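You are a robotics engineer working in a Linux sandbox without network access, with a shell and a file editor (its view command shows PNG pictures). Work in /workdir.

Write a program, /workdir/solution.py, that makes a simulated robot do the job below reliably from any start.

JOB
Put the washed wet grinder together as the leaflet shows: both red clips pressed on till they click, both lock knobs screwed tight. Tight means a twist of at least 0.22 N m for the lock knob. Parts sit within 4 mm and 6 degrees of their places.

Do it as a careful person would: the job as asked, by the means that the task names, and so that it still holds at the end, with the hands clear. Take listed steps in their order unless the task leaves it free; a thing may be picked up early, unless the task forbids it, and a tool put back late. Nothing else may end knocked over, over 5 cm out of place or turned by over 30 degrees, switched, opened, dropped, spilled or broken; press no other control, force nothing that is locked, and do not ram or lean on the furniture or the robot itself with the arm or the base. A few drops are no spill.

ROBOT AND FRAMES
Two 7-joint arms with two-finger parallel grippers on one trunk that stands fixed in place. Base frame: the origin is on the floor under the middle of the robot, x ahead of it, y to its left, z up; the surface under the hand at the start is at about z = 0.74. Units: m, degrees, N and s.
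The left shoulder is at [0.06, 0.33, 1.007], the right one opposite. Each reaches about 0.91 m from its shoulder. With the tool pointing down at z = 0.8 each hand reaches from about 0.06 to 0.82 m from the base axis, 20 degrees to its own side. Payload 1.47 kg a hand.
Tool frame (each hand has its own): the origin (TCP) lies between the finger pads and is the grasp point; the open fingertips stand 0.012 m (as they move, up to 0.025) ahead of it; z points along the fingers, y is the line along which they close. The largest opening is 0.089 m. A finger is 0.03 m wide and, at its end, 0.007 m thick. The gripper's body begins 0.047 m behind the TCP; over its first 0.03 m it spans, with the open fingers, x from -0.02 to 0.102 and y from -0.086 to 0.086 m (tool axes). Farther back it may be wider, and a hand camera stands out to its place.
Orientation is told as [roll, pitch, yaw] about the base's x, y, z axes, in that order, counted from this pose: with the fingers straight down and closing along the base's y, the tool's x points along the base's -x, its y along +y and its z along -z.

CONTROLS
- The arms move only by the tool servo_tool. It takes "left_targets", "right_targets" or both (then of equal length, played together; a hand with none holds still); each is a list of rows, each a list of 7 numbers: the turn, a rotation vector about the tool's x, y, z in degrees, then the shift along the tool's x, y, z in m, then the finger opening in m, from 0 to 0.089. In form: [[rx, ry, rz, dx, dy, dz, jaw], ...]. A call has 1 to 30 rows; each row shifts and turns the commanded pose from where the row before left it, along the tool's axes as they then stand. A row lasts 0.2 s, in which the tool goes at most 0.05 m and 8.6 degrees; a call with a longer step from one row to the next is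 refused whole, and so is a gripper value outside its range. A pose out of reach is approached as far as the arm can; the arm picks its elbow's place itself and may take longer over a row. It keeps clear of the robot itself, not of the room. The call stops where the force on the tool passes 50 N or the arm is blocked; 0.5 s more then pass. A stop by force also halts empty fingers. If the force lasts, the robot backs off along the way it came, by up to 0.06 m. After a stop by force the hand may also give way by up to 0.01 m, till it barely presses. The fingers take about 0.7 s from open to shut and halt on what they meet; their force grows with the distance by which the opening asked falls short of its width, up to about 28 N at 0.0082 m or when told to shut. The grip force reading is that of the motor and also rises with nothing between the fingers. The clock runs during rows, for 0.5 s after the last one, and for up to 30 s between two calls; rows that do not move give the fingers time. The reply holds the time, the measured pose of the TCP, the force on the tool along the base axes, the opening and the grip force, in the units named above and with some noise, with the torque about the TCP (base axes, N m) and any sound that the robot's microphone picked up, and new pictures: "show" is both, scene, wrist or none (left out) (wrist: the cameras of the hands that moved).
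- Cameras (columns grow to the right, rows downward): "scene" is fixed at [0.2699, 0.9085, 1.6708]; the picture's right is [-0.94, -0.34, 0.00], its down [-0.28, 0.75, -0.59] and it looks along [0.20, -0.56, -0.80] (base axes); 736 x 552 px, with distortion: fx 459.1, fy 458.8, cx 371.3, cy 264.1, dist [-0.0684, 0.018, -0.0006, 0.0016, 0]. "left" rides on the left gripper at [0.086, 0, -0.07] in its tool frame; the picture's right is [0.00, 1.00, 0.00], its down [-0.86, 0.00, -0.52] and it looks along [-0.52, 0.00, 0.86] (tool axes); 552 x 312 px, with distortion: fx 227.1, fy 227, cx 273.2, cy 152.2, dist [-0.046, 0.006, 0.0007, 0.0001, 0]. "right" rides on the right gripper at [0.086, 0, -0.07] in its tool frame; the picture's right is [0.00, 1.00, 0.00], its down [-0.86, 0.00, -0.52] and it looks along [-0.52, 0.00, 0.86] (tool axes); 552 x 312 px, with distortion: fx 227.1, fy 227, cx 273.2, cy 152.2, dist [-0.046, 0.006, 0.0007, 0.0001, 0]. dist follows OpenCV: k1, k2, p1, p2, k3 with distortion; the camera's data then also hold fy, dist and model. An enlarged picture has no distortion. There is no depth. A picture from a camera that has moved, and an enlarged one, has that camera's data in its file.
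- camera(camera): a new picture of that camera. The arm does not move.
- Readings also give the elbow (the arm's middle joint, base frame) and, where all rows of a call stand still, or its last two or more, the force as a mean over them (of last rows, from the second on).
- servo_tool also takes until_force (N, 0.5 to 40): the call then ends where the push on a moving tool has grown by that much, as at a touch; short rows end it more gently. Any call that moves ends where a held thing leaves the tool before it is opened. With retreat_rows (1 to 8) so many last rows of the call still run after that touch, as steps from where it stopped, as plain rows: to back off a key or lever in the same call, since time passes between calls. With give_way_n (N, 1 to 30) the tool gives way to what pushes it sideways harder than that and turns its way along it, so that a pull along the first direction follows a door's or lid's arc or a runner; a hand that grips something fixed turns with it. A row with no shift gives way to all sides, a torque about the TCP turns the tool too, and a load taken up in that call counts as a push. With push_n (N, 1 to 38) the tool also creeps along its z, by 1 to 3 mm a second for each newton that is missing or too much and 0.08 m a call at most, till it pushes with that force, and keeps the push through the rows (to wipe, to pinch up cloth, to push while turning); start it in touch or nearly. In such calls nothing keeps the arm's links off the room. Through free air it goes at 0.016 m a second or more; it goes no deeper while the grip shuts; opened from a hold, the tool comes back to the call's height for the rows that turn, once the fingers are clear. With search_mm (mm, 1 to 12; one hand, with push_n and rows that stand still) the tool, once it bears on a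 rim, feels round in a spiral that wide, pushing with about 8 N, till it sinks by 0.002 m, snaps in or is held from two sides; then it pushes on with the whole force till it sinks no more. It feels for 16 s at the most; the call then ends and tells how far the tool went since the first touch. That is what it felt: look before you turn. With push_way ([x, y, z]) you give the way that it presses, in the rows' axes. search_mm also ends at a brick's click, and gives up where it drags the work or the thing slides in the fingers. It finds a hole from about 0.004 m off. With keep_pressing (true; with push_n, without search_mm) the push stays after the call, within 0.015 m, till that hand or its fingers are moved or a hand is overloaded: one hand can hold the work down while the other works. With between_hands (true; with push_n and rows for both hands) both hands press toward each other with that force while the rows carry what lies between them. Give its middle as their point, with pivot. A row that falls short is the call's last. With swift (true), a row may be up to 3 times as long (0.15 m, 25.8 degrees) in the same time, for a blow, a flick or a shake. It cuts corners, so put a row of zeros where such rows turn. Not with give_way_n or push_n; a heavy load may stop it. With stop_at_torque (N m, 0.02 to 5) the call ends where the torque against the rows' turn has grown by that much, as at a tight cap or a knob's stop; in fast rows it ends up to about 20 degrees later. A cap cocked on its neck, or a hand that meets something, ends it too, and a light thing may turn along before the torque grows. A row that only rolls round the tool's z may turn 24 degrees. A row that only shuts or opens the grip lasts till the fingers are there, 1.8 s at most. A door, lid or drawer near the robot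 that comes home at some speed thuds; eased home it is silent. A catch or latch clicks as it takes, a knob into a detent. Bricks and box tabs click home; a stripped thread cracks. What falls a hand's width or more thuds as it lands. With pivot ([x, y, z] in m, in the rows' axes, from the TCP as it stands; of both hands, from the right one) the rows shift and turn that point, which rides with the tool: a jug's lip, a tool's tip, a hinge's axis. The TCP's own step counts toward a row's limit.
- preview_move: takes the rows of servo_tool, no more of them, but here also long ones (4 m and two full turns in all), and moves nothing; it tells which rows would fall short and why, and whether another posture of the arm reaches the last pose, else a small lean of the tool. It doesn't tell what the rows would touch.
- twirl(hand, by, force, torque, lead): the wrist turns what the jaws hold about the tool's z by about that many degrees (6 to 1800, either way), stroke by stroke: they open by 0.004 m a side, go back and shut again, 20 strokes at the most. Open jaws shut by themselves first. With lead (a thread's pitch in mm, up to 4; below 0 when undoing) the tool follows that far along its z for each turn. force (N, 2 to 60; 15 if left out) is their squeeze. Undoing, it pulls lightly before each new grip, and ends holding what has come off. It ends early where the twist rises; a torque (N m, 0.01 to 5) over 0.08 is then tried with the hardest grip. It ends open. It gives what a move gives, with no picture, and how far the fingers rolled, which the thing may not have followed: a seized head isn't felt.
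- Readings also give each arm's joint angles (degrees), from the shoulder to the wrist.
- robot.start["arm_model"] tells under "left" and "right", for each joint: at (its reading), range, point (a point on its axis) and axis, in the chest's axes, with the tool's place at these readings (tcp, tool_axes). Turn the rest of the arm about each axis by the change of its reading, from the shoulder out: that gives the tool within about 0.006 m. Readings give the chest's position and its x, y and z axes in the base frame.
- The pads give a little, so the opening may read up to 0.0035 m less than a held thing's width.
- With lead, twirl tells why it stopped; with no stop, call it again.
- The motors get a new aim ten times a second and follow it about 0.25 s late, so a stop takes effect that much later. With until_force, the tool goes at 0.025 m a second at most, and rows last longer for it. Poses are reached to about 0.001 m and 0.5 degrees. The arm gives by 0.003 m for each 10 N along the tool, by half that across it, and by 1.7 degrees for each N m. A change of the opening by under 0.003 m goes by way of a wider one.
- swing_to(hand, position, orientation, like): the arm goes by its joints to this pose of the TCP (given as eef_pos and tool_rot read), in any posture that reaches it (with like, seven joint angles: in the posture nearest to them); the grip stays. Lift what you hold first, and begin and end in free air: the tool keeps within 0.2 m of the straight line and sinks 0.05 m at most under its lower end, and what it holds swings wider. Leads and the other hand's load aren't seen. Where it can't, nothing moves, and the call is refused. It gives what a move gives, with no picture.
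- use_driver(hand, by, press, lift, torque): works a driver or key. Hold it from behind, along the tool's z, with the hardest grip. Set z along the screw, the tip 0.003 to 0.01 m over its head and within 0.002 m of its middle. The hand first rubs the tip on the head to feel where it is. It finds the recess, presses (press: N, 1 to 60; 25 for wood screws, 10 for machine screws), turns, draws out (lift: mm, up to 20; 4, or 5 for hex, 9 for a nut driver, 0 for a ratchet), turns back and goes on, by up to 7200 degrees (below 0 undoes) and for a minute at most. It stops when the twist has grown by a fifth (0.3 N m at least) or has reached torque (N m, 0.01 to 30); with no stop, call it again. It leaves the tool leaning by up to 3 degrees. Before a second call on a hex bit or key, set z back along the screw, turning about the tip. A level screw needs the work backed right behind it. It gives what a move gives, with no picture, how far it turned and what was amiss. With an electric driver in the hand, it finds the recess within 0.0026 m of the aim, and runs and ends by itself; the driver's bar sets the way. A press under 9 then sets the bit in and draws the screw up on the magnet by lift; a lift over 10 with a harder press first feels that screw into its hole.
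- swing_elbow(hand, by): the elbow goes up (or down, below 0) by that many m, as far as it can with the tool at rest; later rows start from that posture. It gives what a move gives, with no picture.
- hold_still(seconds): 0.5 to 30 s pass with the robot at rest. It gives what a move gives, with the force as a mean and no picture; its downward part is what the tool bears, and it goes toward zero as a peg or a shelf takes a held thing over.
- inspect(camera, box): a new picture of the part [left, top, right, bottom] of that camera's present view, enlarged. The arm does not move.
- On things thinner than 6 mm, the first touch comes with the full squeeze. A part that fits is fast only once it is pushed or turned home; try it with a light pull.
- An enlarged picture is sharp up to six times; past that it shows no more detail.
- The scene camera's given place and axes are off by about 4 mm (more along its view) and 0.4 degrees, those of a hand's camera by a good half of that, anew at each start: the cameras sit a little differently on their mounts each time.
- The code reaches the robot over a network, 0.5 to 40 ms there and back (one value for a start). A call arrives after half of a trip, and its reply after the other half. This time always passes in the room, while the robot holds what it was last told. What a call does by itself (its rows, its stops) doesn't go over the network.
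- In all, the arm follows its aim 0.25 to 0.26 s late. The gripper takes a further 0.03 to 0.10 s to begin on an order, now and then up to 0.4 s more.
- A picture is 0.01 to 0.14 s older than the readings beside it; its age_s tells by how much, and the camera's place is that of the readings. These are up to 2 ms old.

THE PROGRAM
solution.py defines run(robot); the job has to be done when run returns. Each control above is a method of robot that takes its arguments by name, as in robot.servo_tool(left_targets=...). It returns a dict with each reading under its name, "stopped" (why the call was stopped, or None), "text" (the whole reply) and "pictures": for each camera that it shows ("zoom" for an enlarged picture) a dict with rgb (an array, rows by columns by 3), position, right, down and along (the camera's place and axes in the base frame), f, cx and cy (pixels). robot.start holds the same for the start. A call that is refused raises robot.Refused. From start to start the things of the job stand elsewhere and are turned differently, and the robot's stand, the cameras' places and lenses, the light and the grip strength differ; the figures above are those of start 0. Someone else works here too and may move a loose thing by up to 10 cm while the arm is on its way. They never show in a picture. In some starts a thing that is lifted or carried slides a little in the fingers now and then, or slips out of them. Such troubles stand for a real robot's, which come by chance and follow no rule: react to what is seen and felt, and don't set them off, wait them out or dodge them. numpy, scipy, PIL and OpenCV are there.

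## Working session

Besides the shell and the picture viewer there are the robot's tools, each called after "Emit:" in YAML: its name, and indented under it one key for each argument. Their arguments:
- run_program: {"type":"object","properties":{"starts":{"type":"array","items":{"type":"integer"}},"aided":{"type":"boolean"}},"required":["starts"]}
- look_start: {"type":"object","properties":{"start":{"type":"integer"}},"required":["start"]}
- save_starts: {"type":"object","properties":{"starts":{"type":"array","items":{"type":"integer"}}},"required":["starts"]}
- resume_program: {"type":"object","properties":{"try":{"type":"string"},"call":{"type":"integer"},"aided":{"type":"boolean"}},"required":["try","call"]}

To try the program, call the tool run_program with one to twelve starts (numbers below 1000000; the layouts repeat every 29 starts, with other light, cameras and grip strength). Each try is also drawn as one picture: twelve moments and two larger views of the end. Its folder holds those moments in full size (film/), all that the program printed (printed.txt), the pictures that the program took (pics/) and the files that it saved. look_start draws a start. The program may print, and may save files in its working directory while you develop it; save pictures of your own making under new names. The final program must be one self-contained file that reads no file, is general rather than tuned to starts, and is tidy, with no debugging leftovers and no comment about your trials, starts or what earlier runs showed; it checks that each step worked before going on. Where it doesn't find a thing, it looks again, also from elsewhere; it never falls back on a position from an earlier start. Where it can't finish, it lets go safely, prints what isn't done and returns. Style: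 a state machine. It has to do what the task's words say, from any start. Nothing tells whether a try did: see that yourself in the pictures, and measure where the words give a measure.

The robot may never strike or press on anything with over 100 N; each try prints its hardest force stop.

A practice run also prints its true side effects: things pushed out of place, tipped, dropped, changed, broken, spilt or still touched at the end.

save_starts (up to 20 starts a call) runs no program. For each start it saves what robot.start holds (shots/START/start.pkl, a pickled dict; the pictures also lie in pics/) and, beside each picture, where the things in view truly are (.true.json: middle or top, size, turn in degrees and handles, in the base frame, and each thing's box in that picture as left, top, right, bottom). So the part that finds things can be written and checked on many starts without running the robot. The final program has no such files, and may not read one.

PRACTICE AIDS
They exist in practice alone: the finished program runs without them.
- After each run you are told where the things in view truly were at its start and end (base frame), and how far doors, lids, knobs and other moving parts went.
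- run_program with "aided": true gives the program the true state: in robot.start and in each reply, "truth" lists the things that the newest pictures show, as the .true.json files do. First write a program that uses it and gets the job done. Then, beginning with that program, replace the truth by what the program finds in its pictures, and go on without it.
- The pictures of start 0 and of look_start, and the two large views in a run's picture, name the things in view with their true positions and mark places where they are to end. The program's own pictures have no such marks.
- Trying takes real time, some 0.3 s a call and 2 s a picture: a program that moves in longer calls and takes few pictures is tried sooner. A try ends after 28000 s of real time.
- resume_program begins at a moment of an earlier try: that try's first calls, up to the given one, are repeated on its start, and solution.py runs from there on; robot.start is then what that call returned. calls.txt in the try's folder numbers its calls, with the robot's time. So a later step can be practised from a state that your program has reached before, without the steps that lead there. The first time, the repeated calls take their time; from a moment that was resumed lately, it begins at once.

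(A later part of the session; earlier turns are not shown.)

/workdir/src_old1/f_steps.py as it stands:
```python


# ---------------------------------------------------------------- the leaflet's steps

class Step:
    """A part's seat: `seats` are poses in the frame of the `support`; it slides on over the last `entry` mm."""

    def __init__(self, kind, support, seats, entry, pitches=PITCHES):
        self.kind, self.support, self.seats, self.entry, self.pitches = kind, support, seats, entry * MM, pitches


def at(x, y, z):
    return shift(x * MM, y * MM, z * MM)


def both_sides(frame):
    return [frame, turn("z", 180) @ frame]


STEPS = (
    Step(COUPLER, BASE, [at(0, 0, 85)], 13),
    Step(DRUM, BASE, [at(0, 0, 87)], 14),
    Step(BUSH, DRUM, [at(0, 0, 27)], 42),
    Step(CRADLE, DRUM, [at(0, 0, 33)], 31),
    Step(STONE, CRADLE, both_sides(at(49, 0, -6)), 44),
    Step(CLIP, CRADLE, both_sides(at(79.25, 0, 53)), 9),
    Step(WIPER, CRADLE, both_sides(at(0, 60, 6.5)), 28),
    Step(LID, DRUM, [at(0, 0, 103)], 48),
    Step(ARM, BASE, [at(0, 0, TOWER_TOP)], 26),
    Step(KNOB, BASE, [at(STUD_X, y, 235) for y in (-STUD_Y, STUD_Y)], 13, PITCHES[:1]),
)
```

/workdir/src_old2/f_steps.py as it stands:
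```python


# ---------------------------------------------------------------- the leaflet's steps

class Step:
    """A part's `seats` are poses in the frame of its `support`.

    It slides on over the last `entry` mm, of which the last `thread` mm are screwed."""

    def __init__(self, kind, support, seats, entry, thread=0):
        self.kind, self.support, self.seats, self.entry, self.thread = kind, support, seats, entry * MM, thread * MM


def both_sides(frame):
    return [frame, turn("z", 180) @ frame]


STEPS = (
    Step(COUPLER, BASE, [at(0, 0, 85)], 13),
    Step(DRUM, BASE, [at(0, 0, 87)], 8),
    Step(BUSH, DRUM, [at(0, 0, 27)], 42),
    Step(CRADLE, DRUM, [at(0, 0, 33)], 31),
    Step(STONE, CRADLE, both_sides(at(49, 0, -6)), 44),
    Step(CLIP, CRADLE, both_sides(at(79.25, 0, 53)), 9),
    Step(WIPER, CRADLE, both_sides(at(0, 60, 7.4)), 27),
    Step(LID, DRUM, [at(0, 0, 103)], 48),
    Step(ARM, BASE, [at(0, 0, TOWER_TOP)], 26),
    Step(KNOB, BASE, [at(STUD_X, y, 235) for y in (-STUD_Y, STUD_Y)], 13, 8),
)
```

```bash
cd /workdir; cat src/d_arm.py
```

```text
# ---------------------------------------------------------------- the arms

WIDE = 0.089
CAMERA = pose((0.0856, 0, -0.07), np.array([[0, 1, 0], [-0.8558, 0, -0.5173], [-0.5173, 0, 0.8558]]).T)
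REACH = 0.645
SHORT = "the arm fell short"


class Setback(Exception):
    """Something didn't go as it should."""


class Hand:
    """One arm: its readings, its kinematics and its moves."""

    def __init__(self, rig, side):
        self.rig, self.side = rig, side
        start = rig.robot.start
        model = start["arm_model"][side]
        chest = pose(start["chest position"], np.array(start["chest axes"]).T)
        self.home = np.radians(model["at"])
        self.limits = np.radians(model["range"])
        self.pivots = apply(chest, model["point"])
        self.axes = unit(np.array(model["axis"]) @ chest[:3, :3].T)
        self.crosses = np.array([np.cross(np.eye(3), axis) for axis in self.axes])
        self.rest = chest @ pose(model["tcp"], Rotation.from_matrix(np.array(model["tool_axes"]).T).as_matrix())
        self.shoulder = self.pivots[1]
        self.mount = np.eye(4)
        self.jaw = WIDE
        self.bias = np.zeros(3)
        self.load = None
        self.calibrated = False
        self.park = tool_pose((0.33, 0.55, TABLE + 0.36) if side == "left" else (0.33, -0.38, TABLE + 0.4), 180)
        self.command = np.eye(4)
        self.lens = self.as_view(start["pictures"][side])
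        self.command = self.tool

    # readings

    def reading(self, name):
        return self.rig.reply[f"{self.side}_{name}"]

    @property
    def tool(self):
        roll, pitch, yaw = self.reading("tool_rot")
        return tool_pose(self.reading("eef_pos") + self.bias, yaw, pitch, roll)

    @property
    def joints(self):
        return np.radians(self.reading("joint angles"))

    @property
    def width(self):
        return self.reading("grip_width")

    @property
    def force(self):
        return np.array(self.reading("contact_force"))

    def is_at(self, goal):
        return distance(self.tool, goal) < 0.006 and angle_between(self.tool, goal) < 2.5

    # kinematics

    def chain(self, joints):
        """The joints' pivots and axes, and the tool's pose."""
        change = (joints - self.home)[:, None, None]
        turns = np.eye(3) + np.sin(change) * self.crosses + (1 - np.cos(change)) * self.crosses @ self.crosses
        axes, offset = np.eye(3), np.zeros(3)
        pivots, directions = np.zeros((7, 3)), np.zeros((7, 3))
        for i in range(7):
            pivots[i], directions[i] = axes @ self.pivots[i] + offset, axes @ self.axes[i]
            axes = axes @ turns[i]
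            offset = pivots[i] - axes @ self.pivots[i]
        return pivots, directions, pose(offset, axes) @ self.rest

    def stretch(self, joints):
        return np.linalg.norm(self.chain(joints)[0][5] - self.shoulder)

    def solve(self, goal, joints, level_elbow=False, reach=REACH):
        """The joint angles for a tool pose that are nearest to those given, with the elbow bent; or None."""
        joints = joints.copy()
        joints[3] = max(joints[3], 0.6)
        for count in range(30):
            pivots, axes, tool = self.chain(joints)
            error = np.r_[goal[:3, 3] - tool[:3, 3], 0.25 * cv2.Rodrigues(goal[:3, :3] @ tool[:3, :3].T)[0][:, 0]]
            jacobian = np.c_[cross(axes, tool[:3, 3] - pivots), 0.25 * axes].T
            back = jacobian.T @ np.linalg.inv(jacobian @ jacobian.T + 1e-4 * np.eye(6))
            untwist = -joints[2] * np.eye(7)[2] * (level_elbow and count < 15)
            swivel = untwist - back @ (jacobian @ untwist)
            if np.linalg.norm(error) < 1e-3 and np.abs(swivel).max() < 0.02:
                free = (joints[:6] > self.limits[:6, 0] + 0.1) & (joints[:6] < self.limits[:6, 1] - 0.1)
                return joints if free.all() and np.linalg.norm(pivots[5] - self.shoulder) < reach else None
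            step = back @ error + swivel
            joints += step * min(1.0, 0.5 / np.abs(step).max())
        return None

    def posture(self, goal):
        """Joint angles for a tool pose with the elbow up, or None."""
        x, y, z = goal[:3, 3] - 0.247 * goal[:3, 2] - self.shoulder
        if math.hypot(x, y, z) > 0.73:
            return None
        joints = np.array([math.atan2(y, x) * self.axes[0, 2], 0.3, 0.0, 1.2, 0.0, 0.9, 0.0])
        _, axes, tool = self.chain(joints)
        joints[6] = math.atan2(cross(tool[:3, 0], goal[:3, 0]) @ axes[6], tool[:3, 0] @ goal[:3, 0])
        joints = self.solve(goal, joints, level_elbow=True)
        if joints is None:
            return None
        joints[6] = wrap(joints[6], 2 * np.pi)
        return joints if abs(joints[6]) < math.radians(160) else None

    def plain_postures(self, height):
        """Pairs of a pose, at that height with the tool pointing down, and its joint angles; the nearest come first."""
        x, y, _ = self.tool[:3, 3] - self.shoulder
        ahead = shift(*self.shoulder[:2]) @ turn("z", math.degrees(math.atan2(y, x)))
        goals = [ahead @ tool_pose((radius, 0, height), spin) for radius in (0.46, 0.34) for spin in (90, 180, 270)]
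        pairs = [(goal, joints) for goal in goals if (joints := self.posture(goal)) is not None]
        return sorted(pairs, key=lambda pair: np.linalg.norm(pair[1] - self.joints))

    def above(self, frame, height):
        """The pose lifted by that much; where the arm is too short for it, the tool leans outward."""
        x, y, _ = frame[:3, 3] - self.shoulder
        for angle in np.radians(range(0, 25, 4)):
            lifted = pose(frame[:3, 3] + height * UP, rotation(angle * unit(np.array([y, -x, 0]))) @ frame[:3, :3])
            joints = self.posture(lifted)
            if joints is not None and self.stretch(joints) < REACH - 0.01:
                return lifted
        return raised(frame, height)

    def levelled(self, joints):
        """The same tool pose with the elbow up; None if the elbow is about there already."""
        pivots, _, tool = self.chain(joints)
        level = self.solve(tool, joints, level_elbow=True) if abs(joints[2]) < 1.2 else None
        if level is None:
            level = self.posture(tool)
        return level if level is not None and np.linalg.norm(self.chain(level)[0][3] - pivots[3]) > 0.05 else None

    def links(self, joints):
        """Points along the middle of the arm, from the elbow to the gripper."""
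        pivots, axes, tool = self.chain(joints)
        knee = apply(tool, [0, 0, -0.247])
        lines = [(pivots[2], pivots[3], 2), (pivots[3], pivots[5], 10), (pivots[5], knee, 3),
                 (knee, apply(tool, [0, 0, -0.19]), 3)]
        lines += [(pivots[i] - 0.03 * axes[i], pivots[i] + 0.03 * axes[i], 2) for i in (3, 5)]
        return np.concatenate([np.linspace(a, b, count) for a, b, count in lines])

    def outline(self, joints):
        """Like links, with the upper arm, the gripper and its camera."""
        pivots, _, tool = self.chain(joints)
        gripper = [[0, 0, -0.12], [0, 0.035, -0.05], [0, -0.035, -0.05], [0, 0, -0.02], [0.055, 0, -0.09]]
        return np.r_[np.linspace(self.shoulder, pivots[2], 6), self.links(joints), apply(tool, gripper)]

    def sweep(self, goal, goal_joints, bulge=0.0):
        """Poses from the present one to the goal, round the shoulder, the wrist turning the way its range allows."""
        ends = []
        for frame, joints in ((self.tool, self.joints), (goal, goal_joints)):
            x, y, z = frame[:3, 3] - self.shoulder
            yaw, pitch, roll = Rotation.from_matrix(frame[:3, :3] @ TOOL_DOWN).as_euler("ZYX", degrees=True)
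            pivots = self.chain(joints)[0]
            forearm = pivots[5] - pivots[3]
            spin = math.degrees(math.atan2(forearm[1], forearm[0]) + joints[6] * self.axes[6, 2]) + 180
            ends.append(np.array([math.hypot(x, y), math.atan2(y, x), z, spin + wrap(yaw - spin), pitch, roll]))
        first, change = ends[0], ends[1] - ends[0]
        length = math.hypot(change[0], (first[0] + change[0] / 2) * change[1], change[2], 2 * bulge)
        poses = []
        for share in np.linspace(0, 1, 2 + int(max(length / 0.02, np.abs(change[3:]).sum() / 10))):
            radius, bearing, z, *angles = first + share * change
            radius += bulge * math.sin(math.pi * share)
            poses.append(tool_pose(self.shoulder + [radius * math.cos(bearing), radius * math.sin(bearing), z], *angles))
        return poses

    # moves

    def servo(self, rows, **options):
        """Play rows. The joints land a little beside the commanded pose, so that pose is tracked by a running mean."""
        rows = [[float(value) for value in row] for row in rows]
        reply = self.rig.call("servo_tool", **{f"{self.side}_targets": rows}, **options)
        for row in rows:
            self.command = self.command @ pose(row[3:6], rotation(np.radians(row[:3])))
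        if reply["stopped"] or distance(self.command, self.tool) > 3 * MM or angle_between(self.command, self.tool) > 1:
            self.command = self.tool
        elif np.any(np.array(rows)[:, :6]):
            self.command = between(self.command, self.tool, 0.3)
        return reply

    def use(self, control, **arguments):
        reply = self.rig.call(control, hand=self.side, **arguments)
        self.command = self.tool
        return reply

    def rows_along(self, poses, pace, spin=8.0):
        """Rows through the poses from the present one; `pace` is the longest step, eased at both ends."""
        poses = [self.command] + list(poses)
        costs = [max(distance(a, b) / pace, angle_between(a, b) / spin, 1e-6) for a, b in zip(poses, poses[1:])]
        marks = np.r_[0, np.cumsum(costs)]
        steps = np.ones(max(1, math.ceil(marks[-1])))
        if pace > 0.012 and len(steps) > 1:
            steps = np.r_[0.5, np.ones(max(0, math.ceil(marks[-1] - 1.25))), 0.55, 0.2]
        rows, last = [], poses[0]
        for mark in np.cumsum(steps) / steps.sum() * marks[-1]:
            i = min(int(np.searchsorted(marks, mark)), len(poses) - 1)
            here = between(poses[i - 1], poses[i], (mark - marks[i - 1]) / costs[i - 1])
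            step, last = inverse(last) @ here, here
            rows.append([*np.degrees(rotation_vector(step)), *step[:3, 3], self.jaw])
        return rows

    def follow(self, poses, pace=0.045, spin=8.0, **options):
        """Go through the poses; tells why the move ended early, or None."""
        rows = self.rows_along(poses, pace, spin)
        for first in range(0, len(rows), 30):
            reply = self.servo(rows[first:first + 30], **options)
            if reply["stopped"] or "out of reach" in reply["text"]:
                return reply["stopped"] or SHORT
        return None

    def go(self, poses, pace=0.045, spin=8.0, **options):
        stopped = self.follow(poses, pace, spin, **options)
        if stopped:
            raise Setback(stopped)

    def feel(self, poses, pace, force):
        """Go through the poses till something is touched; tells whether it was."""
        stopped = self.follow(poses, pace, until_force=force)
        if stopped and "force" not in stopped:
            raise Setback(stopped)
        return bool(stopped)

    def press_down(self, force, rows, **options):
        way = [float(value) for value in -self.tool[2, :3]]
        self.servo([[0] * 6 + [self.jaw]] * rows, push_n=force, push_way=way, **options)
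        self.command = self.tool

    def wait(self, rows=1):
        self.servo([[0] * 6 + [self.jaw]] * rows)

    def raise_elbow(self):
        if self.levelled(self.joints) is not None:
            self.use("swing_elbow", by=0.15)

    def swing(self, goal, joints):
        """Go by the joints to a plain posture."""
        self.use("swing_to", position=(goal[:3, 3] - self.bias).tolist(), like=np.degrees(joints).tolist(),
                 orientation=[0.0, 0.0, wrap(heading(goal) + 180)])

    def set_jaw(self, opening):
        self.jaw = float(np.clip(opening, 0, WIDE))
        return self.servo([[0] * 6 + [self.jaw]])

    # the camera

    def aim(self, point, range_, spin, outward):
        """The tool pose from which the camera looks straight at the point; the tool leans `outward` of the shoulder."""
        x, y, _ = point - self.shoulder
        frame = turn("z", math.degrees(math.atan2(y, x))) @ turn("y", -outward) @ tool_pose((0, 0, 0), spin)
        return shift(*(point - apply(frame @ CAMERA, [0, 0, range_]))) @ frame

    def as_view(self, picture):
        view = View(picture, self.mount)
        view.tool = view.stated @ inverse(CAMERA)
        change = view.tool[:3, 3] - self.tool[:3, 3]
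        self.bias, self.command = self.bias + change, shift(*change) @ self.command
        view.screens = [(finger_shape(self.width, 1.2), view.tool)]
        return view

    def picture(self):
        return self.as_view(self.rig.call("camera", camera=self.side)["pictures"][self.side])

    def close_up(self, points):
        """An enlarged picture of the points, or None if they are out of view."""
        lens = self.lens
        local = apply(inverse(self.tool @ CAMERA @ self.mount), points)
        pixels = np.stack(lens.pixels(*local[local[:, 2] > 0.02].T), -1)
        if not len(pixels):
            return None
        size = np.array([lens.width, lens.height])
        low, high = np.clip(pixels.min(0), 0, size), np.clip(pixels.max(0), 0, size)
        if (high - low).min() < 3:
            return None
        half = size / 2 * np.clip(((high - low) / size).max(), 1 / 6, 1)
        centre = np.clip((low + high) / 2, half, size - half)
        box = [int(value) for value in np.round(np.r_[centre - half, centre + half])]
        return self.as_view(self.rig.call("inspect", camera=self.side, box=box)["pictures"]["zoom"])


class Rig:
    """The robot, with its latest readings."""

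    def __init__(self, robot):
        self.robot, self.reply, self.sounds = robot, robot.start, []
        self.hands = self.left, self.right = Hand(self, "left"), Hand(self, "right")

    def other(self, hand):
        return self.right if hand is self.left else self.left

    def call(self, control, **arguments):
        try:
            reply = getattr(self.robot, control)(**arguments)
        except self.robot.Refused as refusal:
            raise Setback(f"{control} was refused: {refusal}") from refusal
        self.reply = {**self.reply, **reply}
        self.sounds += [line for line in reply["text"].splitlines() if line.startswith("heard")]
        return reply
```

```bash
cd /workdir; cat src/e_bench.py src/f_steps.py
```

```text
# ---------------------------------------------------------------- room to move

LINK_RADIUS = 0.06
MOST_SLACK = 0.007
SIDE_ROOM = 0.51


def tangled(joints):
    """Whether the wrist is bent backward or turned over."""
    forearm, wrist = np.degrees(joints[4:6])
    return abs(forearm) > 110 or wrist < -25


class Bench:
    """What stands on the worktop, and the ways round it."""

    def __init__(self, rig):
        self.rig = rig
        self.things = [Thing(PEDESTAL, shift(*hand.shoulder[:2], TABLE)) for hand in rig.hands]
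        self.places = np.zeros((0, 2))

    @property
    def extent(self):
        """The corners of the part of the worktop that things have been seen on."""
        return self.places.min(0), self.places.max(0)

    def note_places(self):
        middles = [thing.middle[:2] for thing in self.things if thing.kind is not PEDESTAL]
        self.places = np.r_[self.places, np.reshape(middles, (-1, 2))]

    def all(self, kind):
        return [thing for thing in self.things if thing.kind is kind]

    def one(self, kind):
        return self.all(kind)[0]

    def loose(self, *kinds):
        return [thing for thing in self.things if thing.kind in (kinds or HANDLES) and not thing.support]

    def missing(self):
        """The kinds of which too few have been seen clearly."""
        return [kind for kind in LARGE + SMALL if sum(thing.score > CLEAR for thing in self.all(kind)) < kind.count]

    def correct(self, thing, frame):
        """Take a new pose for a thing, and for all that is fitted on it."""
        change = frame @ inverse(thing.frame)
        for rider in self.things:
            if rider.support is thing:
                self.correct(rider, change @ rider.frame)
        thing.frame = frame

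    def screens(self, *skip):
        return [(thing.kind.bulk, thing.frame) for thing in self.things if thing not in skip]

    def gap(self, points, skip=(), cap=0.04):
        """The least distance from the points to any thing, or to the side of the work space."""
        low, high = points.min(0), points.max(0)
        side = min(-SIDE_ROOM, self.rig.right.reading("eef_pos")[1] - 0.12, self.places[:, 1].min(initial=0) - 0.17)
        gaps = [cap, low[1] - side]
        for thing in self.things:
            middle, size = thing.middle, np.linalg.norm(thing.kind.high - thing.kind.middle) + cap
            if thing not in skip and (low < middle + size).all() and (high > middle - size).all():
                gaps.append(thing.gap(points, cap))
        return min(gaps)

    def arms_apart(self, hand, joints, other_joints):
        lines = hand.outline(joints)[:, None] - self.rig.other(hand).outline(other_joints)
        return np.linalg.norm(lines, axis=2).min() - 2 * LINK_RADIUS

    def arm_room(self, hand, joints, other_joints):
        """How much room the arm's links have to spare, from the things and from the other arm."""
        links = hand.links(joints)
        return min((self.arms_apart(hand, joints, other_joints) - 0.042) / 4, (links[:, 0].min() + 0.2) / 4,
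                   self.gap(links, self.all(PEDESTAL) + [hand.load], 0.1) - LINK_RADIUS)

    def body(self, hand):
        """Points on the hand and on what it holds, in the tool's frame."""
        parts = list(hand_points(round(hand.width / MM)))
        if hand.load:
            parts.append(apply(hand.load.in_hand, hand.load.kind.bulk.point))
        return np.concatenate(parts)

    def floor(self, hand):
        """The height at which the hand is above any loose part, wherever that may have been put."""
        return max([TABLE] + [thing.top for thing in self.loose() if thing is not hand.load]) + 0.015

    def arch(self, hand, poses, margin):
        """The poses, lifted like a taut string over the floor and over what stands in the way."""
        body, floor, heights = self.body(hand), self.floor(hand), []
        for frame in poses:
            points = apply(frame, body)
            least = max(0.0, floor - points[:, 2].min())
            lift = next((lift for lift in np.arange(least, 0.45, 0.012)
                         if self.gap(points + lift * UP, [hand.load]) >= margin), None)
            if lift is None:
                return None
            heights.append(frame[2, 3] + lift)
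        lifted = [height > frame[2, 3] for height, frame in zip(heights, poses)]
        heights = [max([heights[i]] + [heights[k] for k in (i - 1, i + 1) if 0 <= k < len(poses) and lifted[k]])
                   for i in range(len(poses))]
        for i, k in itertools.combinations(range(len(poses)), 2):
            heights[i:k + 1] = np.maximum(heights[i:k + 1], np.linspace(heights[i], heights[k], k + 1 - i))
        descent = apply(poses[-1], body) + np.arange(0, heights[-1] - poses[-1][2, 3], 0.015)[:, None, None] * UP
        if any(self.gap(points, [hand.load]) < 4 * MM for points in descent):
            return None
        return [raised(frame, height - frame[2, 3]) for height, frame in zip(heights, poses)] + [poses[-1]]

    def legs(self, hand, poses, slack):
        """The poses, cut where the elbow has to be swung up again; None if the arm can't follow them."""
        joints, other_joints, legs = hand.joints, self.rig.other(hand).joints, [[]]
        least = min(-slack, self.arm_room(hand, joints, other_joints) - MM)
        reach = max(REACH, hand.stretch(joints) + 4 * MM)
        for count, frame in enumerate(poses):
            joints = hand.solve(frame, joints, reach=reach)
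            if joints is None or (np.abs(joints[4::2]) > np.maximum(np.radians([120, 171]), np.abs(hand.joints[4::2]))).any():
                return None
            if count > 1 and self.arm_room(hand, joints, other_joints) < least:
                return None
            legs[-1].append(frame)
            level = hand.levelled(joints) if count % 3 == 2 and count < len(poses) - 3 else None
            if level is not None:
                joints = level
                legs.append([])
        return legs

    def route(self, hand, goal):
        """A clear way for the hand to the goal, in legs, or None."""
        goal_joints = hand.posture(goal)
        for (margin, slack), bulge in itertools.product(((0.03, 0.0), (0.014, 0.003), (0.009, MOST_SLACK)),
                                                        (0.0, -0.08, 0.07, -0.16)):
            poses = self.arch(hand, hand.sweep(goal, goal_joints, bulge), margin)
            legs = poses and self.legs(hand, poses, slack)
            if legs:
                return legs
        return None

    def take_route(self, hand, goal):
        hand.raise_elbow()
        for poses in self.route(hand, goal) or ():
            stopped = hand.follow(poses, 0.035 if hand.load else 0.048, 7.0 if hand.load else 8.4)
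            if stopped is SHORT:
                return
            if stopped:
                raise Setback(stopped)
            hand.raise_elbow()

    def can_swing(self, hand, goal, goal_joints):
        """Whether a swing is sure to be clear: it keeps within 0.2 m of the straight line and sinks 0.05 m at most."""
        ends, other_joints = np.array([hand.tool[:3, 3], goal[:3, 3]]), self.rig.other(hand).joints
        radius = distance(hand.tool, goal) / 2 + 0.25
        offsets = grid(radius, 0.02).reshape(-1, 3)
        lowest = ends[:, 2].min() - 0.05 - self.body(hand)[:, 2].max()
        swept = np.r_[ends.mean(0)[:2], lowest] + offsets[np.linalg.norm(offsets, axis=1) < radius]
        rooms = [self.arm_room(hand, joints, other_joints) for joints in np.linspace(hand.joints, goal_joints, 24)]
        return (lowest > self.floor(hand) and self.gap(swept, self.all(PEDESTAL) + [hand.load]) > 0.01
                and min(rooms) > min(rooms[0], 0.0) - MM)

    def unwind(self, hand):
        """Rise, then swing by the joints to a plain posture; tells whether the hand has moved."""
        start, height = hand.tool, TABLE + 0.35 + self.body(hand)[:, 2].max()
        postures = hand.plain_postures(height)
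        if not postures or np.abs(postures[0][1] - hand.joints).max() < 0.2 or (hand.load and hand.load.kind is DRUM):
            return False
        climb = height - start[2, 3]
        for rise in (climb, climb / 2, climb / 4) if climb > 0 else ():
            poses = [hand.above(start, share * rise) for share in (0.25, 0.5, 0.75, 1.0)]
            if self.legs(hand, poses, MOST_SLACK):
                hand.follow(poses, 0.03)
                break
        for goal, joints in postures:
            if self.can_swing(hand, goal, joints):
                hand.swing(goal, joints)
                return True
        return not hand.is_at(start)

    def has_room(self, hand, goal):
        joints = hand.posture(goal)
        return (joints is not None and self.arm_room(hand, joints, self.rig.other(hand).joints) > -MOST_SLACK
                and self.gap(apply(goal, self.body(hand)), [hand.load]) > 4 * MM)

    def travel(self, hand, goal):
        """Take the hand to the goal, if need be by way of a plain posture; tells whether it got there."""
        if not hand.is_at(goal) and self.has_room(hand, goal):
            if tangled(hand.joints):
                self.unwind(hand)
            self.take_route(hand, goal)
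            if not hand.is_at(goal) and self.unwind(hand):
                self.take_route(hand, goal)
        return hand.is_at(goal)

    def make_way(self, hand):
        """Park the hand that isn't about to work; where it has no way, the other one is parked first."""
        other = self.rig.other(hand)
        if not self.travel(other, other.park) and self.travel(hand, hand.park):
            self.travel(other, other.park)


# ---------------------------------------------------------------- grips

class Grip:
    """The tool's pose in a part's frame; the fingers shut across `width` and reach `depth` down beside the part."""

    def __init__(self, frame, width, depth, cost):
        self.frame, self.width, self.depth, self.cost = frame, width, depth, cost


class Handle:
    """Where an upright part is gripped (mm, its own frame): the fingers shut across `width` at `centres`.

    They reach down to `lowest`; `yaws` are the ways the tool may face, `rolls` its turns round a stone's axle."""

    def __init__(self, width, centres, lowest, yaws, rolls=(0,)):
        self.width, self.centres, self.lowest = width * MM, np.array(centres) * MM, lowest * MM
        self.yaws, self.rolls = yaws, rolls

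    def poses(self, pitch):
        for centre, yaw, roll in itertools.product(self.centres, self.yaws, self.rolls):
            frame = tool_pose((0, 0, 0), yaw, pitch)
            corners = apply(frame, [[x, 0, tip_reach(self.width)] for x in (-0.015, 0.015)]) + centre
            depth = (corners[:, 2].min() - self.lowest) / -frame[2, 2]
            yield shift(*centre) @ turn("x", roll) @ frame @ shift(z=depth)


ANY_WAY = range(0, 360, 15)
HANDLES = {  # the first one serves for fitting the part, the others only for moving it
    COUPLER: [Handle(56, [(0, 0, 8)], 2.5, ANY_WAY)],
    DRUM: [Handle(6, [(-100.5, 0, 100)], 74, (90, 270))],
    BUSH: [Handle(22, [(0, 0, 7)], 2.5, ANY_WAY)],
    CRADLE: [Handle(20, [(0, 0, 85)], 68, ANY_WAY)],
    STONE: [Handle(56, [(0, 0, 28)], 21.5, (0, 180)), Handle(56, [(0, 0, 28)], 21.5, (0, 180), (-24, -12, 12, 24)),
            Handle(46, [(0, 0, 28)], 34, (90, 270))],
    CLIP: [Handle(27, [(-3, 0, 10), (3, 0, 10)], 4.5, (0, 180)), Handle(17, [(0, 0, 10)], 3, (90, 270))],
    WIPER: [Handle(17.6, [(0, -3, 33)], 20, (90, 270))],
    LID: [Handle(39, [(0, 0, 18)], 12, ANY_WAY)],
    ARM: [Handle(40, [(105, 0, 7), (80, 0, 7)], 2.5, (0, 180))],
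    KNOB: [Handle(32, [(0, 0, 14)], 6, ANY_WAY)],
}
PITCHES = ((0,), (12, -12), (24, -24), (34, -34), (44, -44))


@functools.lru_cache(maxsize=None)
def upright_grips(kind, handles=None, tiers=None):
    """The grips by the first so many handles, at the first so many tiers of pitch."""
    return [Grip(frame, handle.width, kind.high[2] - handle.lowest, 0.8 * tier + 0.5 * rank)
            for rank, handle in enumerate(HANDLES[kind][:handles]) for tier, group in enumerate(PITCHES[:tiers])
            for pitch in group for frame in handle.poses(pitch)]


def pinch(kind, before, after, yaw, pitch, cost):
    """A grip on a part resting at `before` that lets it be set down as at `after`, and the pose to let go at; or None.

    A wiper may be caught askew, since that only turns it about its own length."""
    before, after = turn("z", yaw) @ before, turn("z", yaw) @ after
    points, axes = apply(before, kind.look.point), tool_pose((0, 0, 0), 0, pitch)[:3, :3]
    across, askew = points[:, 1], 4 * MM if kind is WIPER else 0.05 * MM
    tips = apply(before, kind.middle) * [1, 0, 0] + [[x, 0, z] for x in np.arange(-0.024, 0.025, 1.5 * MM)
                                                     for z in np.arange(0, 0.04, MM)]
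    corners = tips[:, None] + np.outer([-0.015, 0.015], axes[:, 0])
    drop = np.maximum(0, 2.4 * MM - apply(after @ inverse(before), corners)[..., 2].min(1))
    aside, _, behind = np.moveaxis((tips[:, None] - points) @ axes, 2, 0)
    caught = (np.abs(aside) < 0.016) & (behind > -MM)
    low, high = np.where(caught, across, 1).min(1), np.where(caught, across, -1).max(1)
    bite = np.minimum(*((behind * (np.abs(aside) < 0.013) * (np.abs(across - edge[:, None]) < askew)).max(1)
                        for edge in (low, high)))
    off_centre = np.abs((apply(before, kind.middle) - tips) @ axes[:, 0])
    sound = (bite > 5 * MM) & (drop < 0.01) & (corners[..., 2].min(1) > 2.4 * MM) & (high - low > 0.011)
    best = np.argmax(sound - np.abs(bite - 0.018) - 0.2 * off_centre - 2 * drop)
    if not sound[best]:
        return None
    width, tip = high[best] - low[best], tips[best] + [0, (low[best] + high[best]) / 2, 0]
    frame = inverse(before) @ pose(tip, axes) @ shift(z=-tip_reach(width))
    return Grip(frame, width, points[:, 2].max() - corners[best, :, 2].min(), cost), raised(after, drop[best])


def swinging_pinches(kind, tilt, rolls):
    """Pinches that swing a fallen part up by as much as a quarter turn.

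    The tool leans one way at first and the other way at last, less far to the side of its camera."""
    swing = min(tilt, 90)
    return list(filter(None, (pinch(kind, kind.resting(tilt, roll), kind.resting(tilt - swing, roll), yaw, share * swing, cost)
                              for roll in rolls for yaw, share, cost in ((0, 0.58, 0.0), (180, -0.42, 2.0)))))


def level_grips(kind, rest):
    """Grips for moving a fallen part as it lies."""
    found = (pinch(kind, rest, rest, yaw, pitch, 0.8 * tier + 0.5 * (yaw % 180 > 0))
             for tier, group in enumerate(PITCHES) for pitch in group for yaw in range(0, 360, 90))
    return [grip for grip, _ in filter(None, found)]


# ---------------------------------------------------------------- planning

IMPOSSIBLE = math.inf
RELEASE = 0.008
HOVER = 0.022
HANGING = 58.0
FALLEN = 30.0
DEAR = 8.0


def alike(kind, frame):
    """The poses in which a part looks the same."""
    return [frame @ turn("z", angle) for angle in range(0, 360, kind.period or 15)]


class Move:
    """One part taken by one hand from where it lies to a target pose."""

    def __init__(self, cost, hand, thing, grip, opening, target):
        self.cost, self.hand, self.thing, self.grip = cost, hand, thing, grip
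        self.opening, self.origin, self.target = opening, thing.frame, target


def cheapest(moves):
    return min(filter(None, moves), key=lambda move: move.cost, default=None)


class Planner:
    """Chooses hands, grips and places."""

    def __init__(self, bench):
        self.bench, self.rig = bench, bench.rig
        self.parked = {hand: hand.posture(hand.park) for hand in self.rig.hands}
        self.movers = dict.fromkeys(self.rig.hands, 2.5)
        self.failed = []

    def arm_cost(self, hand, tool, rise):
        """The cost of the arm's posture with the tool at this pose, and straight above it."""
        cost, parked = 0.0, self.parked[self.rig.other(hand)]
        for frame in (tool, raised(tool, rise)):
            joints = hand.posture(frame)
            if joints is None or abs(joints[6]) > math.radians(153) or self.bench.arm_room(hand, joints, parked) < 0:
                return IMPOSSIBLE
            degrees = np.abs(np.degrees(joints))
            cost = max(cost, (max(0, degrees[6] - 120) / 30) ** 2 + (max(0, degrees[3] - 158) / 12) ** 2
                       + (max(0, 62 - degrees[3]) / 14) ** 2 + (max(0, degrees[4] - 50) / 30) ** 2
                       + (max(0, 10 - math.degrees(joints[5])) / 25) ** 2
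                       + (max(0, 0.07 - self.bench.arms_apart(hand, joints, parked)) / 0.02) ** 2)
        return cost

    def hand_cost(self, tool, openings, thing, frame):
        """The cost of how near the hand comes to things, with `thing` standing at `frame`, and of a poor view."""
        tips, rest = (apply(tool, np.concatenate(points))
                      for points in zip(*(hand_points(round(opening / MM)) for opening in openings)))
        tips, rest = (np.r_[points, points + 0.018 * UP] for points in (tips, rest))
        tip_gap = self.bench.gap(tips, [thing], 0.012)
        rest_gap = min(self.bench.gap(rest, [thing], 0.02), Thing(thing.kind, frame).gap(apply(tool, PALM), 0.02),
                       rest[:, 2].min() - TABLE)
        if tip_gap < 1.2 * MM or rest_gap < 3.5 * MM or tips[:, 2].min() < TABLE + 1.5 * MM:
            return IMPOSSIBLE
        slant = 180 - lean(tool @ CAMERA)
        return (max(0, 0.01 - tip_gap) / 0.005) ** 2 + (max(0, 0.016 - rest_gap) / 0.007) ** 2 + max(0, slant - 35) / 15

    def history_cost(self, hand, tool):
        """A hand that has failed costs more, and most with a grip like the one that it failed with."""
        return sum(1 + 2 * (angle_between(tool, tried) < 40) for other, tried in self.failed if other is hand)

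    def pick_cost(self, hand, thing, grip):
        """The cost of taking the thing with this grip, and the best opening."""
        tool, width = thing.frame @ grip.frame, grip.width
        cost = self.arm_cost(hand, tool, 0.07) + self.history_cost(hand, tool)
        if cost == IMPOSSIBLE:
            return cost, None
        return min((cost + extra + self.hand_cost(tool, (width, width + spare), thing, thing.frame), width + spare)
                   for spare, extra in ((0.018, 0.0), (0.009, 0.6)))

    def put_cost(self, hand, thing, grip, target, rise):
        tool, openings = target @ grip.frame, (grip.width, grip.width + RELEASE)
        cost = self.arm_cost(hand, tool, rise)
        return cost if cost == IMPOSSIBLE else cost + self.hand_cost(tool, openings, thing, target)

    def best_move(self, hands, thing, grips, targets, rise):
        """The best way to take the thing to any of the target poses, or None; `hands` maps each to its cost."""
        def outlay(way):
            return hands[way[0]] + way[1].cost

        best, least, puts = None, IMPOSSIBLE, {}
        for start, ways in itertools.groupby(sorted(itertools.product(hands, grips), key=outlay), outlay):
            picks = [(*self.pick_cost(hand, thing, grip), hand, grip) for hand, grip in ways if start < least]
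            for (cost, opening, hand, grip), target in itertools.product(sorted(picks, key=lambda pick: pick[0]), targets):
                if start + cost < least:
                    key = (hand, grip.width, *np.round(target @ grip.frame, 3).flat)
                    if key not in puts:
                        puts[key] = self.put_cost(hand, thing, grip, target, rise)
                    total = start + cost + puts[key] + angle_between(thing.frame, target) / 600
                    if total < least:
                        best, least = Move(total, hand, thing, grip, opening, target), total
        return best

    def fitting(self, fitters, thing, seat, targets, tiers=4):
        """The best move that takes the thing straight to a seat, or None."""
        if thing.kind is DRUM:
            return self.rolling_move(fitters, thing, targets)
        grips = upright_grips(thing.kind, 1, 1 if seat.thread else tiers)
        return self.best_move(fitters, thing, grips, targets, seat.entry + 0.014)

    def free_spots(self, thing):
        """Places among the parts with room round them, those in easy reach of both hands first."""
        low, high = self.bench.extent
        spots = [np.array([x, y, TABLE]) for x in np.arange(low[0] + 0.02, high[0], 0.025)
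                 for y in np.arange(low[1], high[1], 0.025)]
        ring = np.c_[circle(thing.kind.radius, count=12), np.full(12, 0.005)]
        ring = np.r_[ring, ring * [0.5, 0.5, 1], [[0, 0, 0.005]]]
        ranked = []
        for spot in spots:
            room = self.bench.gap(spot + ring, [thing], 0.07)
            strain = sum((np.linalg.norm((spot - hand.shoulder)[:2]) - 0.48) ** 2 for hand in self.rig.hands)
            if room > 0.02 and spot[0] - thing.kind.radius > low[0] - 0.02:
                ranked.append((30 * strain + 20 * (0.07 - room), spot))
        kept = []
        for _, spot in sorted(ranked, key=lambda item: item[0]):
            if all(np.linalg.norm(spot - other) > 0.05 for other in kept):
                kept.append(spot)
        return kept[:8]

    def relay(self, thing, rest, move_on, move_to):
        """A move (from `move_to`) that rests the thing at a free spot where `move_on` finds its next move, or None."""
        kind, origin, best = thing.kind, thing.frame, None
        angles = range(0, 360 if lean(rest) > FALLEN else kind.period or 1, 45)
        for spot in self.free_spots(thing):
            for staged in turned(kind, spot, angles, rest):
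                thing.frame = staged
                onward = move_on()
                thing.frame = origin
                move = onward and (best is None or onward.cost < best.cost) and move_to(staged)
                if move:
                    move.cost += onward.cost
                    best = cheapest([best, move])
            if best:
                return best
        return None

    def staging(self, fitters, thing, seat, targets):
        """A move to a free spot from which an upright thing can be taken on to a seat, or None."""
        def move_to(staged):
            if thing.kind is DRUM:
                return self.rolling_move(self.movers, thing, alike(DRUM, staged))
            return self.best_move(self.movers, thing, upright_grips(thing.kind), alike(thing.kind, staged), 0.04)

        return self.relay(thing, np.eye(4), lambda: self.fitting(fitters, thing, seat, targets, 2), move_to)

    def righting(self, thing):
        """A move that stands a fallen thing up, or lays an overturned one on its side; else one that turns it to suit."""
        kind, tilt = thing.kind, lean(thing.frame)
        roll = math.degrees(math.atan2(thing.frame[2, 1], -thing.frame[2, 0]))
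        pinches = swinging_pinches(kind, tilt, range(0, 360, 90) if tilt > 170 else [roll])
        spots = self.free_spots(thing)

        def swing():
            moves = (cheapest(self.best_move(self.movers, thing, [grip], turned(kind, spot, range(0, 360, 30), after), 0.04)
                              for grip, after in pinches) for spot in spots)
            return next(filter(None, moves), None)

        direct = swing()
        if direct and direct.cost < DEAR + 4:
            return direct
        rest = kind.resting(tilt, roll)
        grips = level_grips(kind, rest)
        return cheapest([direct, self.relay(thing, rest, swing,
                                            lambda staged: self.best_move(self.movers, thing, grips, [staged], 0.04))])

    def clearing(self, thing):
        """A move that takes the loose part nearest to the thing away to a free spot, or None."""
        points = apply(thing.frame, thing.kind.bulk.point)
        gaps = {other: other.gap(points, 0.05) for other in self.bench.loose()
                if other is not thing and other.kind is not DRUM and lean(other.frame) < FALLEN}
        for other in sorted((other for other in gaps if gaps[other] < 0.05), key=gaps.get):
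            spots = [spot for spot in self.free_spots(other) if np.linalg.norm(spot - thing.middle) > other.kind.radius + 0.1]
            targets = [frame for spot in spots[:3] for frame in turned(other.kind, spot, range(0, 360, 60))]
            move = self.best_move(self.movers, other, upright_grips(other.kind), targets, 0.04)
            if move:
                return move
        return None

    def rolling_cost(self, hand, drum, frame, grip):
        """The cost of rolling the drum over its edge between standing at `frame` and hanging from the hand."""
        edge = apply(frame, [0.104, 0, -0.02])
        if edge[2] < TABLE:
            borne = edge[0] > self.bench.extent[0][0] - 0.02
        else:
            base = self.bench.one(BASE)
            borne = BASE.bulk.holds(apply(inverse(base.frame), [edge]), -0.011)[0]
        cost = self.hand_cost(frame @ grip.frame, (0.004, 0.024), drum, frame) if borne else IMPOSSIBLE
        for angle in np.linspace(0, HANGING, 4):
            if cost < IMPOSSIBLE:
                points = apply(tipped(frame, angle), DRUM.bulk.point)
                points = points[(points[:, 2] > frame[2, 3] + 0.025) | (edge[2] < TABLE)]
                gap = self.bench.gap(points, [drum, self.bench.one(COUPLER)], 0.025)
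                cost += IMPOSSIBLE if angle and gap < 0.004 else ((0.025 - gap) / 0.02) ** 2
                cost += self.arm_cost(hand, tipped(frame, angle) @ grip.frame, 0.1) / 4
        return cost

    def rolling_move(self, hands, drum, targets):
        """The drum is too heavy to be held level by friction, so it is rolled up, carried hanging and rolled down."""
        moves = []
        for hand, grip in itertools.product(hands, upright_grips(DRUM, 1, 1)):
            ups = [(self.rolling_cost(hand, drum, frame, grip) + self.history_cost(hand, frame @ grip.frame), frame)
                   for frame in alike(DRUM, drum.frame)]
            downs = [(self.rolling_cost(hand, drum, on_foot(target), grip), target) for target in targets]
            for (up, origin), (down, target) in itertools.product(ups, downs):
                if up + down < IMPOSSIBLE:
                    cost = hands[hand] + up + down + angle_between(origin, target) / 200
                    moves.append(Move(cost, hand, drum, grip, 0.024, target))
                    moves[-1].origin = origin
        return cheapest(moves)


def on_foot(target):
    """Where the drum would stand on its foot; on the coupler it sits a little higher."""
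    return raised(target, -3 * MM) if target[2, 3] > TABLE + 0.04 else target


# ---------------------------------------------------------------- the leaflet's steps

class Seat:
    """The place of one part, as a pose in the frame of its `support`.

    The part slides on over the last `entry` mm, of which the last `thread` mm are screwed."""

    def __init__(self, kind, support, frame, entry, thread=0):
        self.kind, self.support, self.frame, self.entry, self.thread = kind, support, frame, entry * MM, thread * MM


def on_both_sides(kind, frame, entry):
    return [Seat(kind, CRADLE, turn("z", angle) @ frame, entry) for angle in (0, 180)]


SEATS = (
    Seat(COUPLER, BASE, at(0, 0, 85), 13),
    Seat(DRUM, BASE, at(0, 0, 87), 8),
    Seat(BUSH, DRUM, at(0, 0, 27), 42),
    Seat(CRADLE, DRUM, at(0, 0, 33), 31),
    *on_both_sides(STONE, at(49, 0, -6), 44),
    *on_both_sides(CLIP, at(79.25, 0, 53), 9),
    *on_both_sides(WIPER, at(0, 60, 7.4), 27),
    Seat(LID, DRUM, at(0, 0, 103), 48),
    Seat(ARM, BASE, at(0, 0, TOWER_TOP), 26),
    Seat(KNOB, BASE, at(STUD_X, -STUD_Y, 235), 13, 8),
    Seat(KNOB, BASE, at(STUD_X, STUD_Y, 235), 13, 8),
)
```

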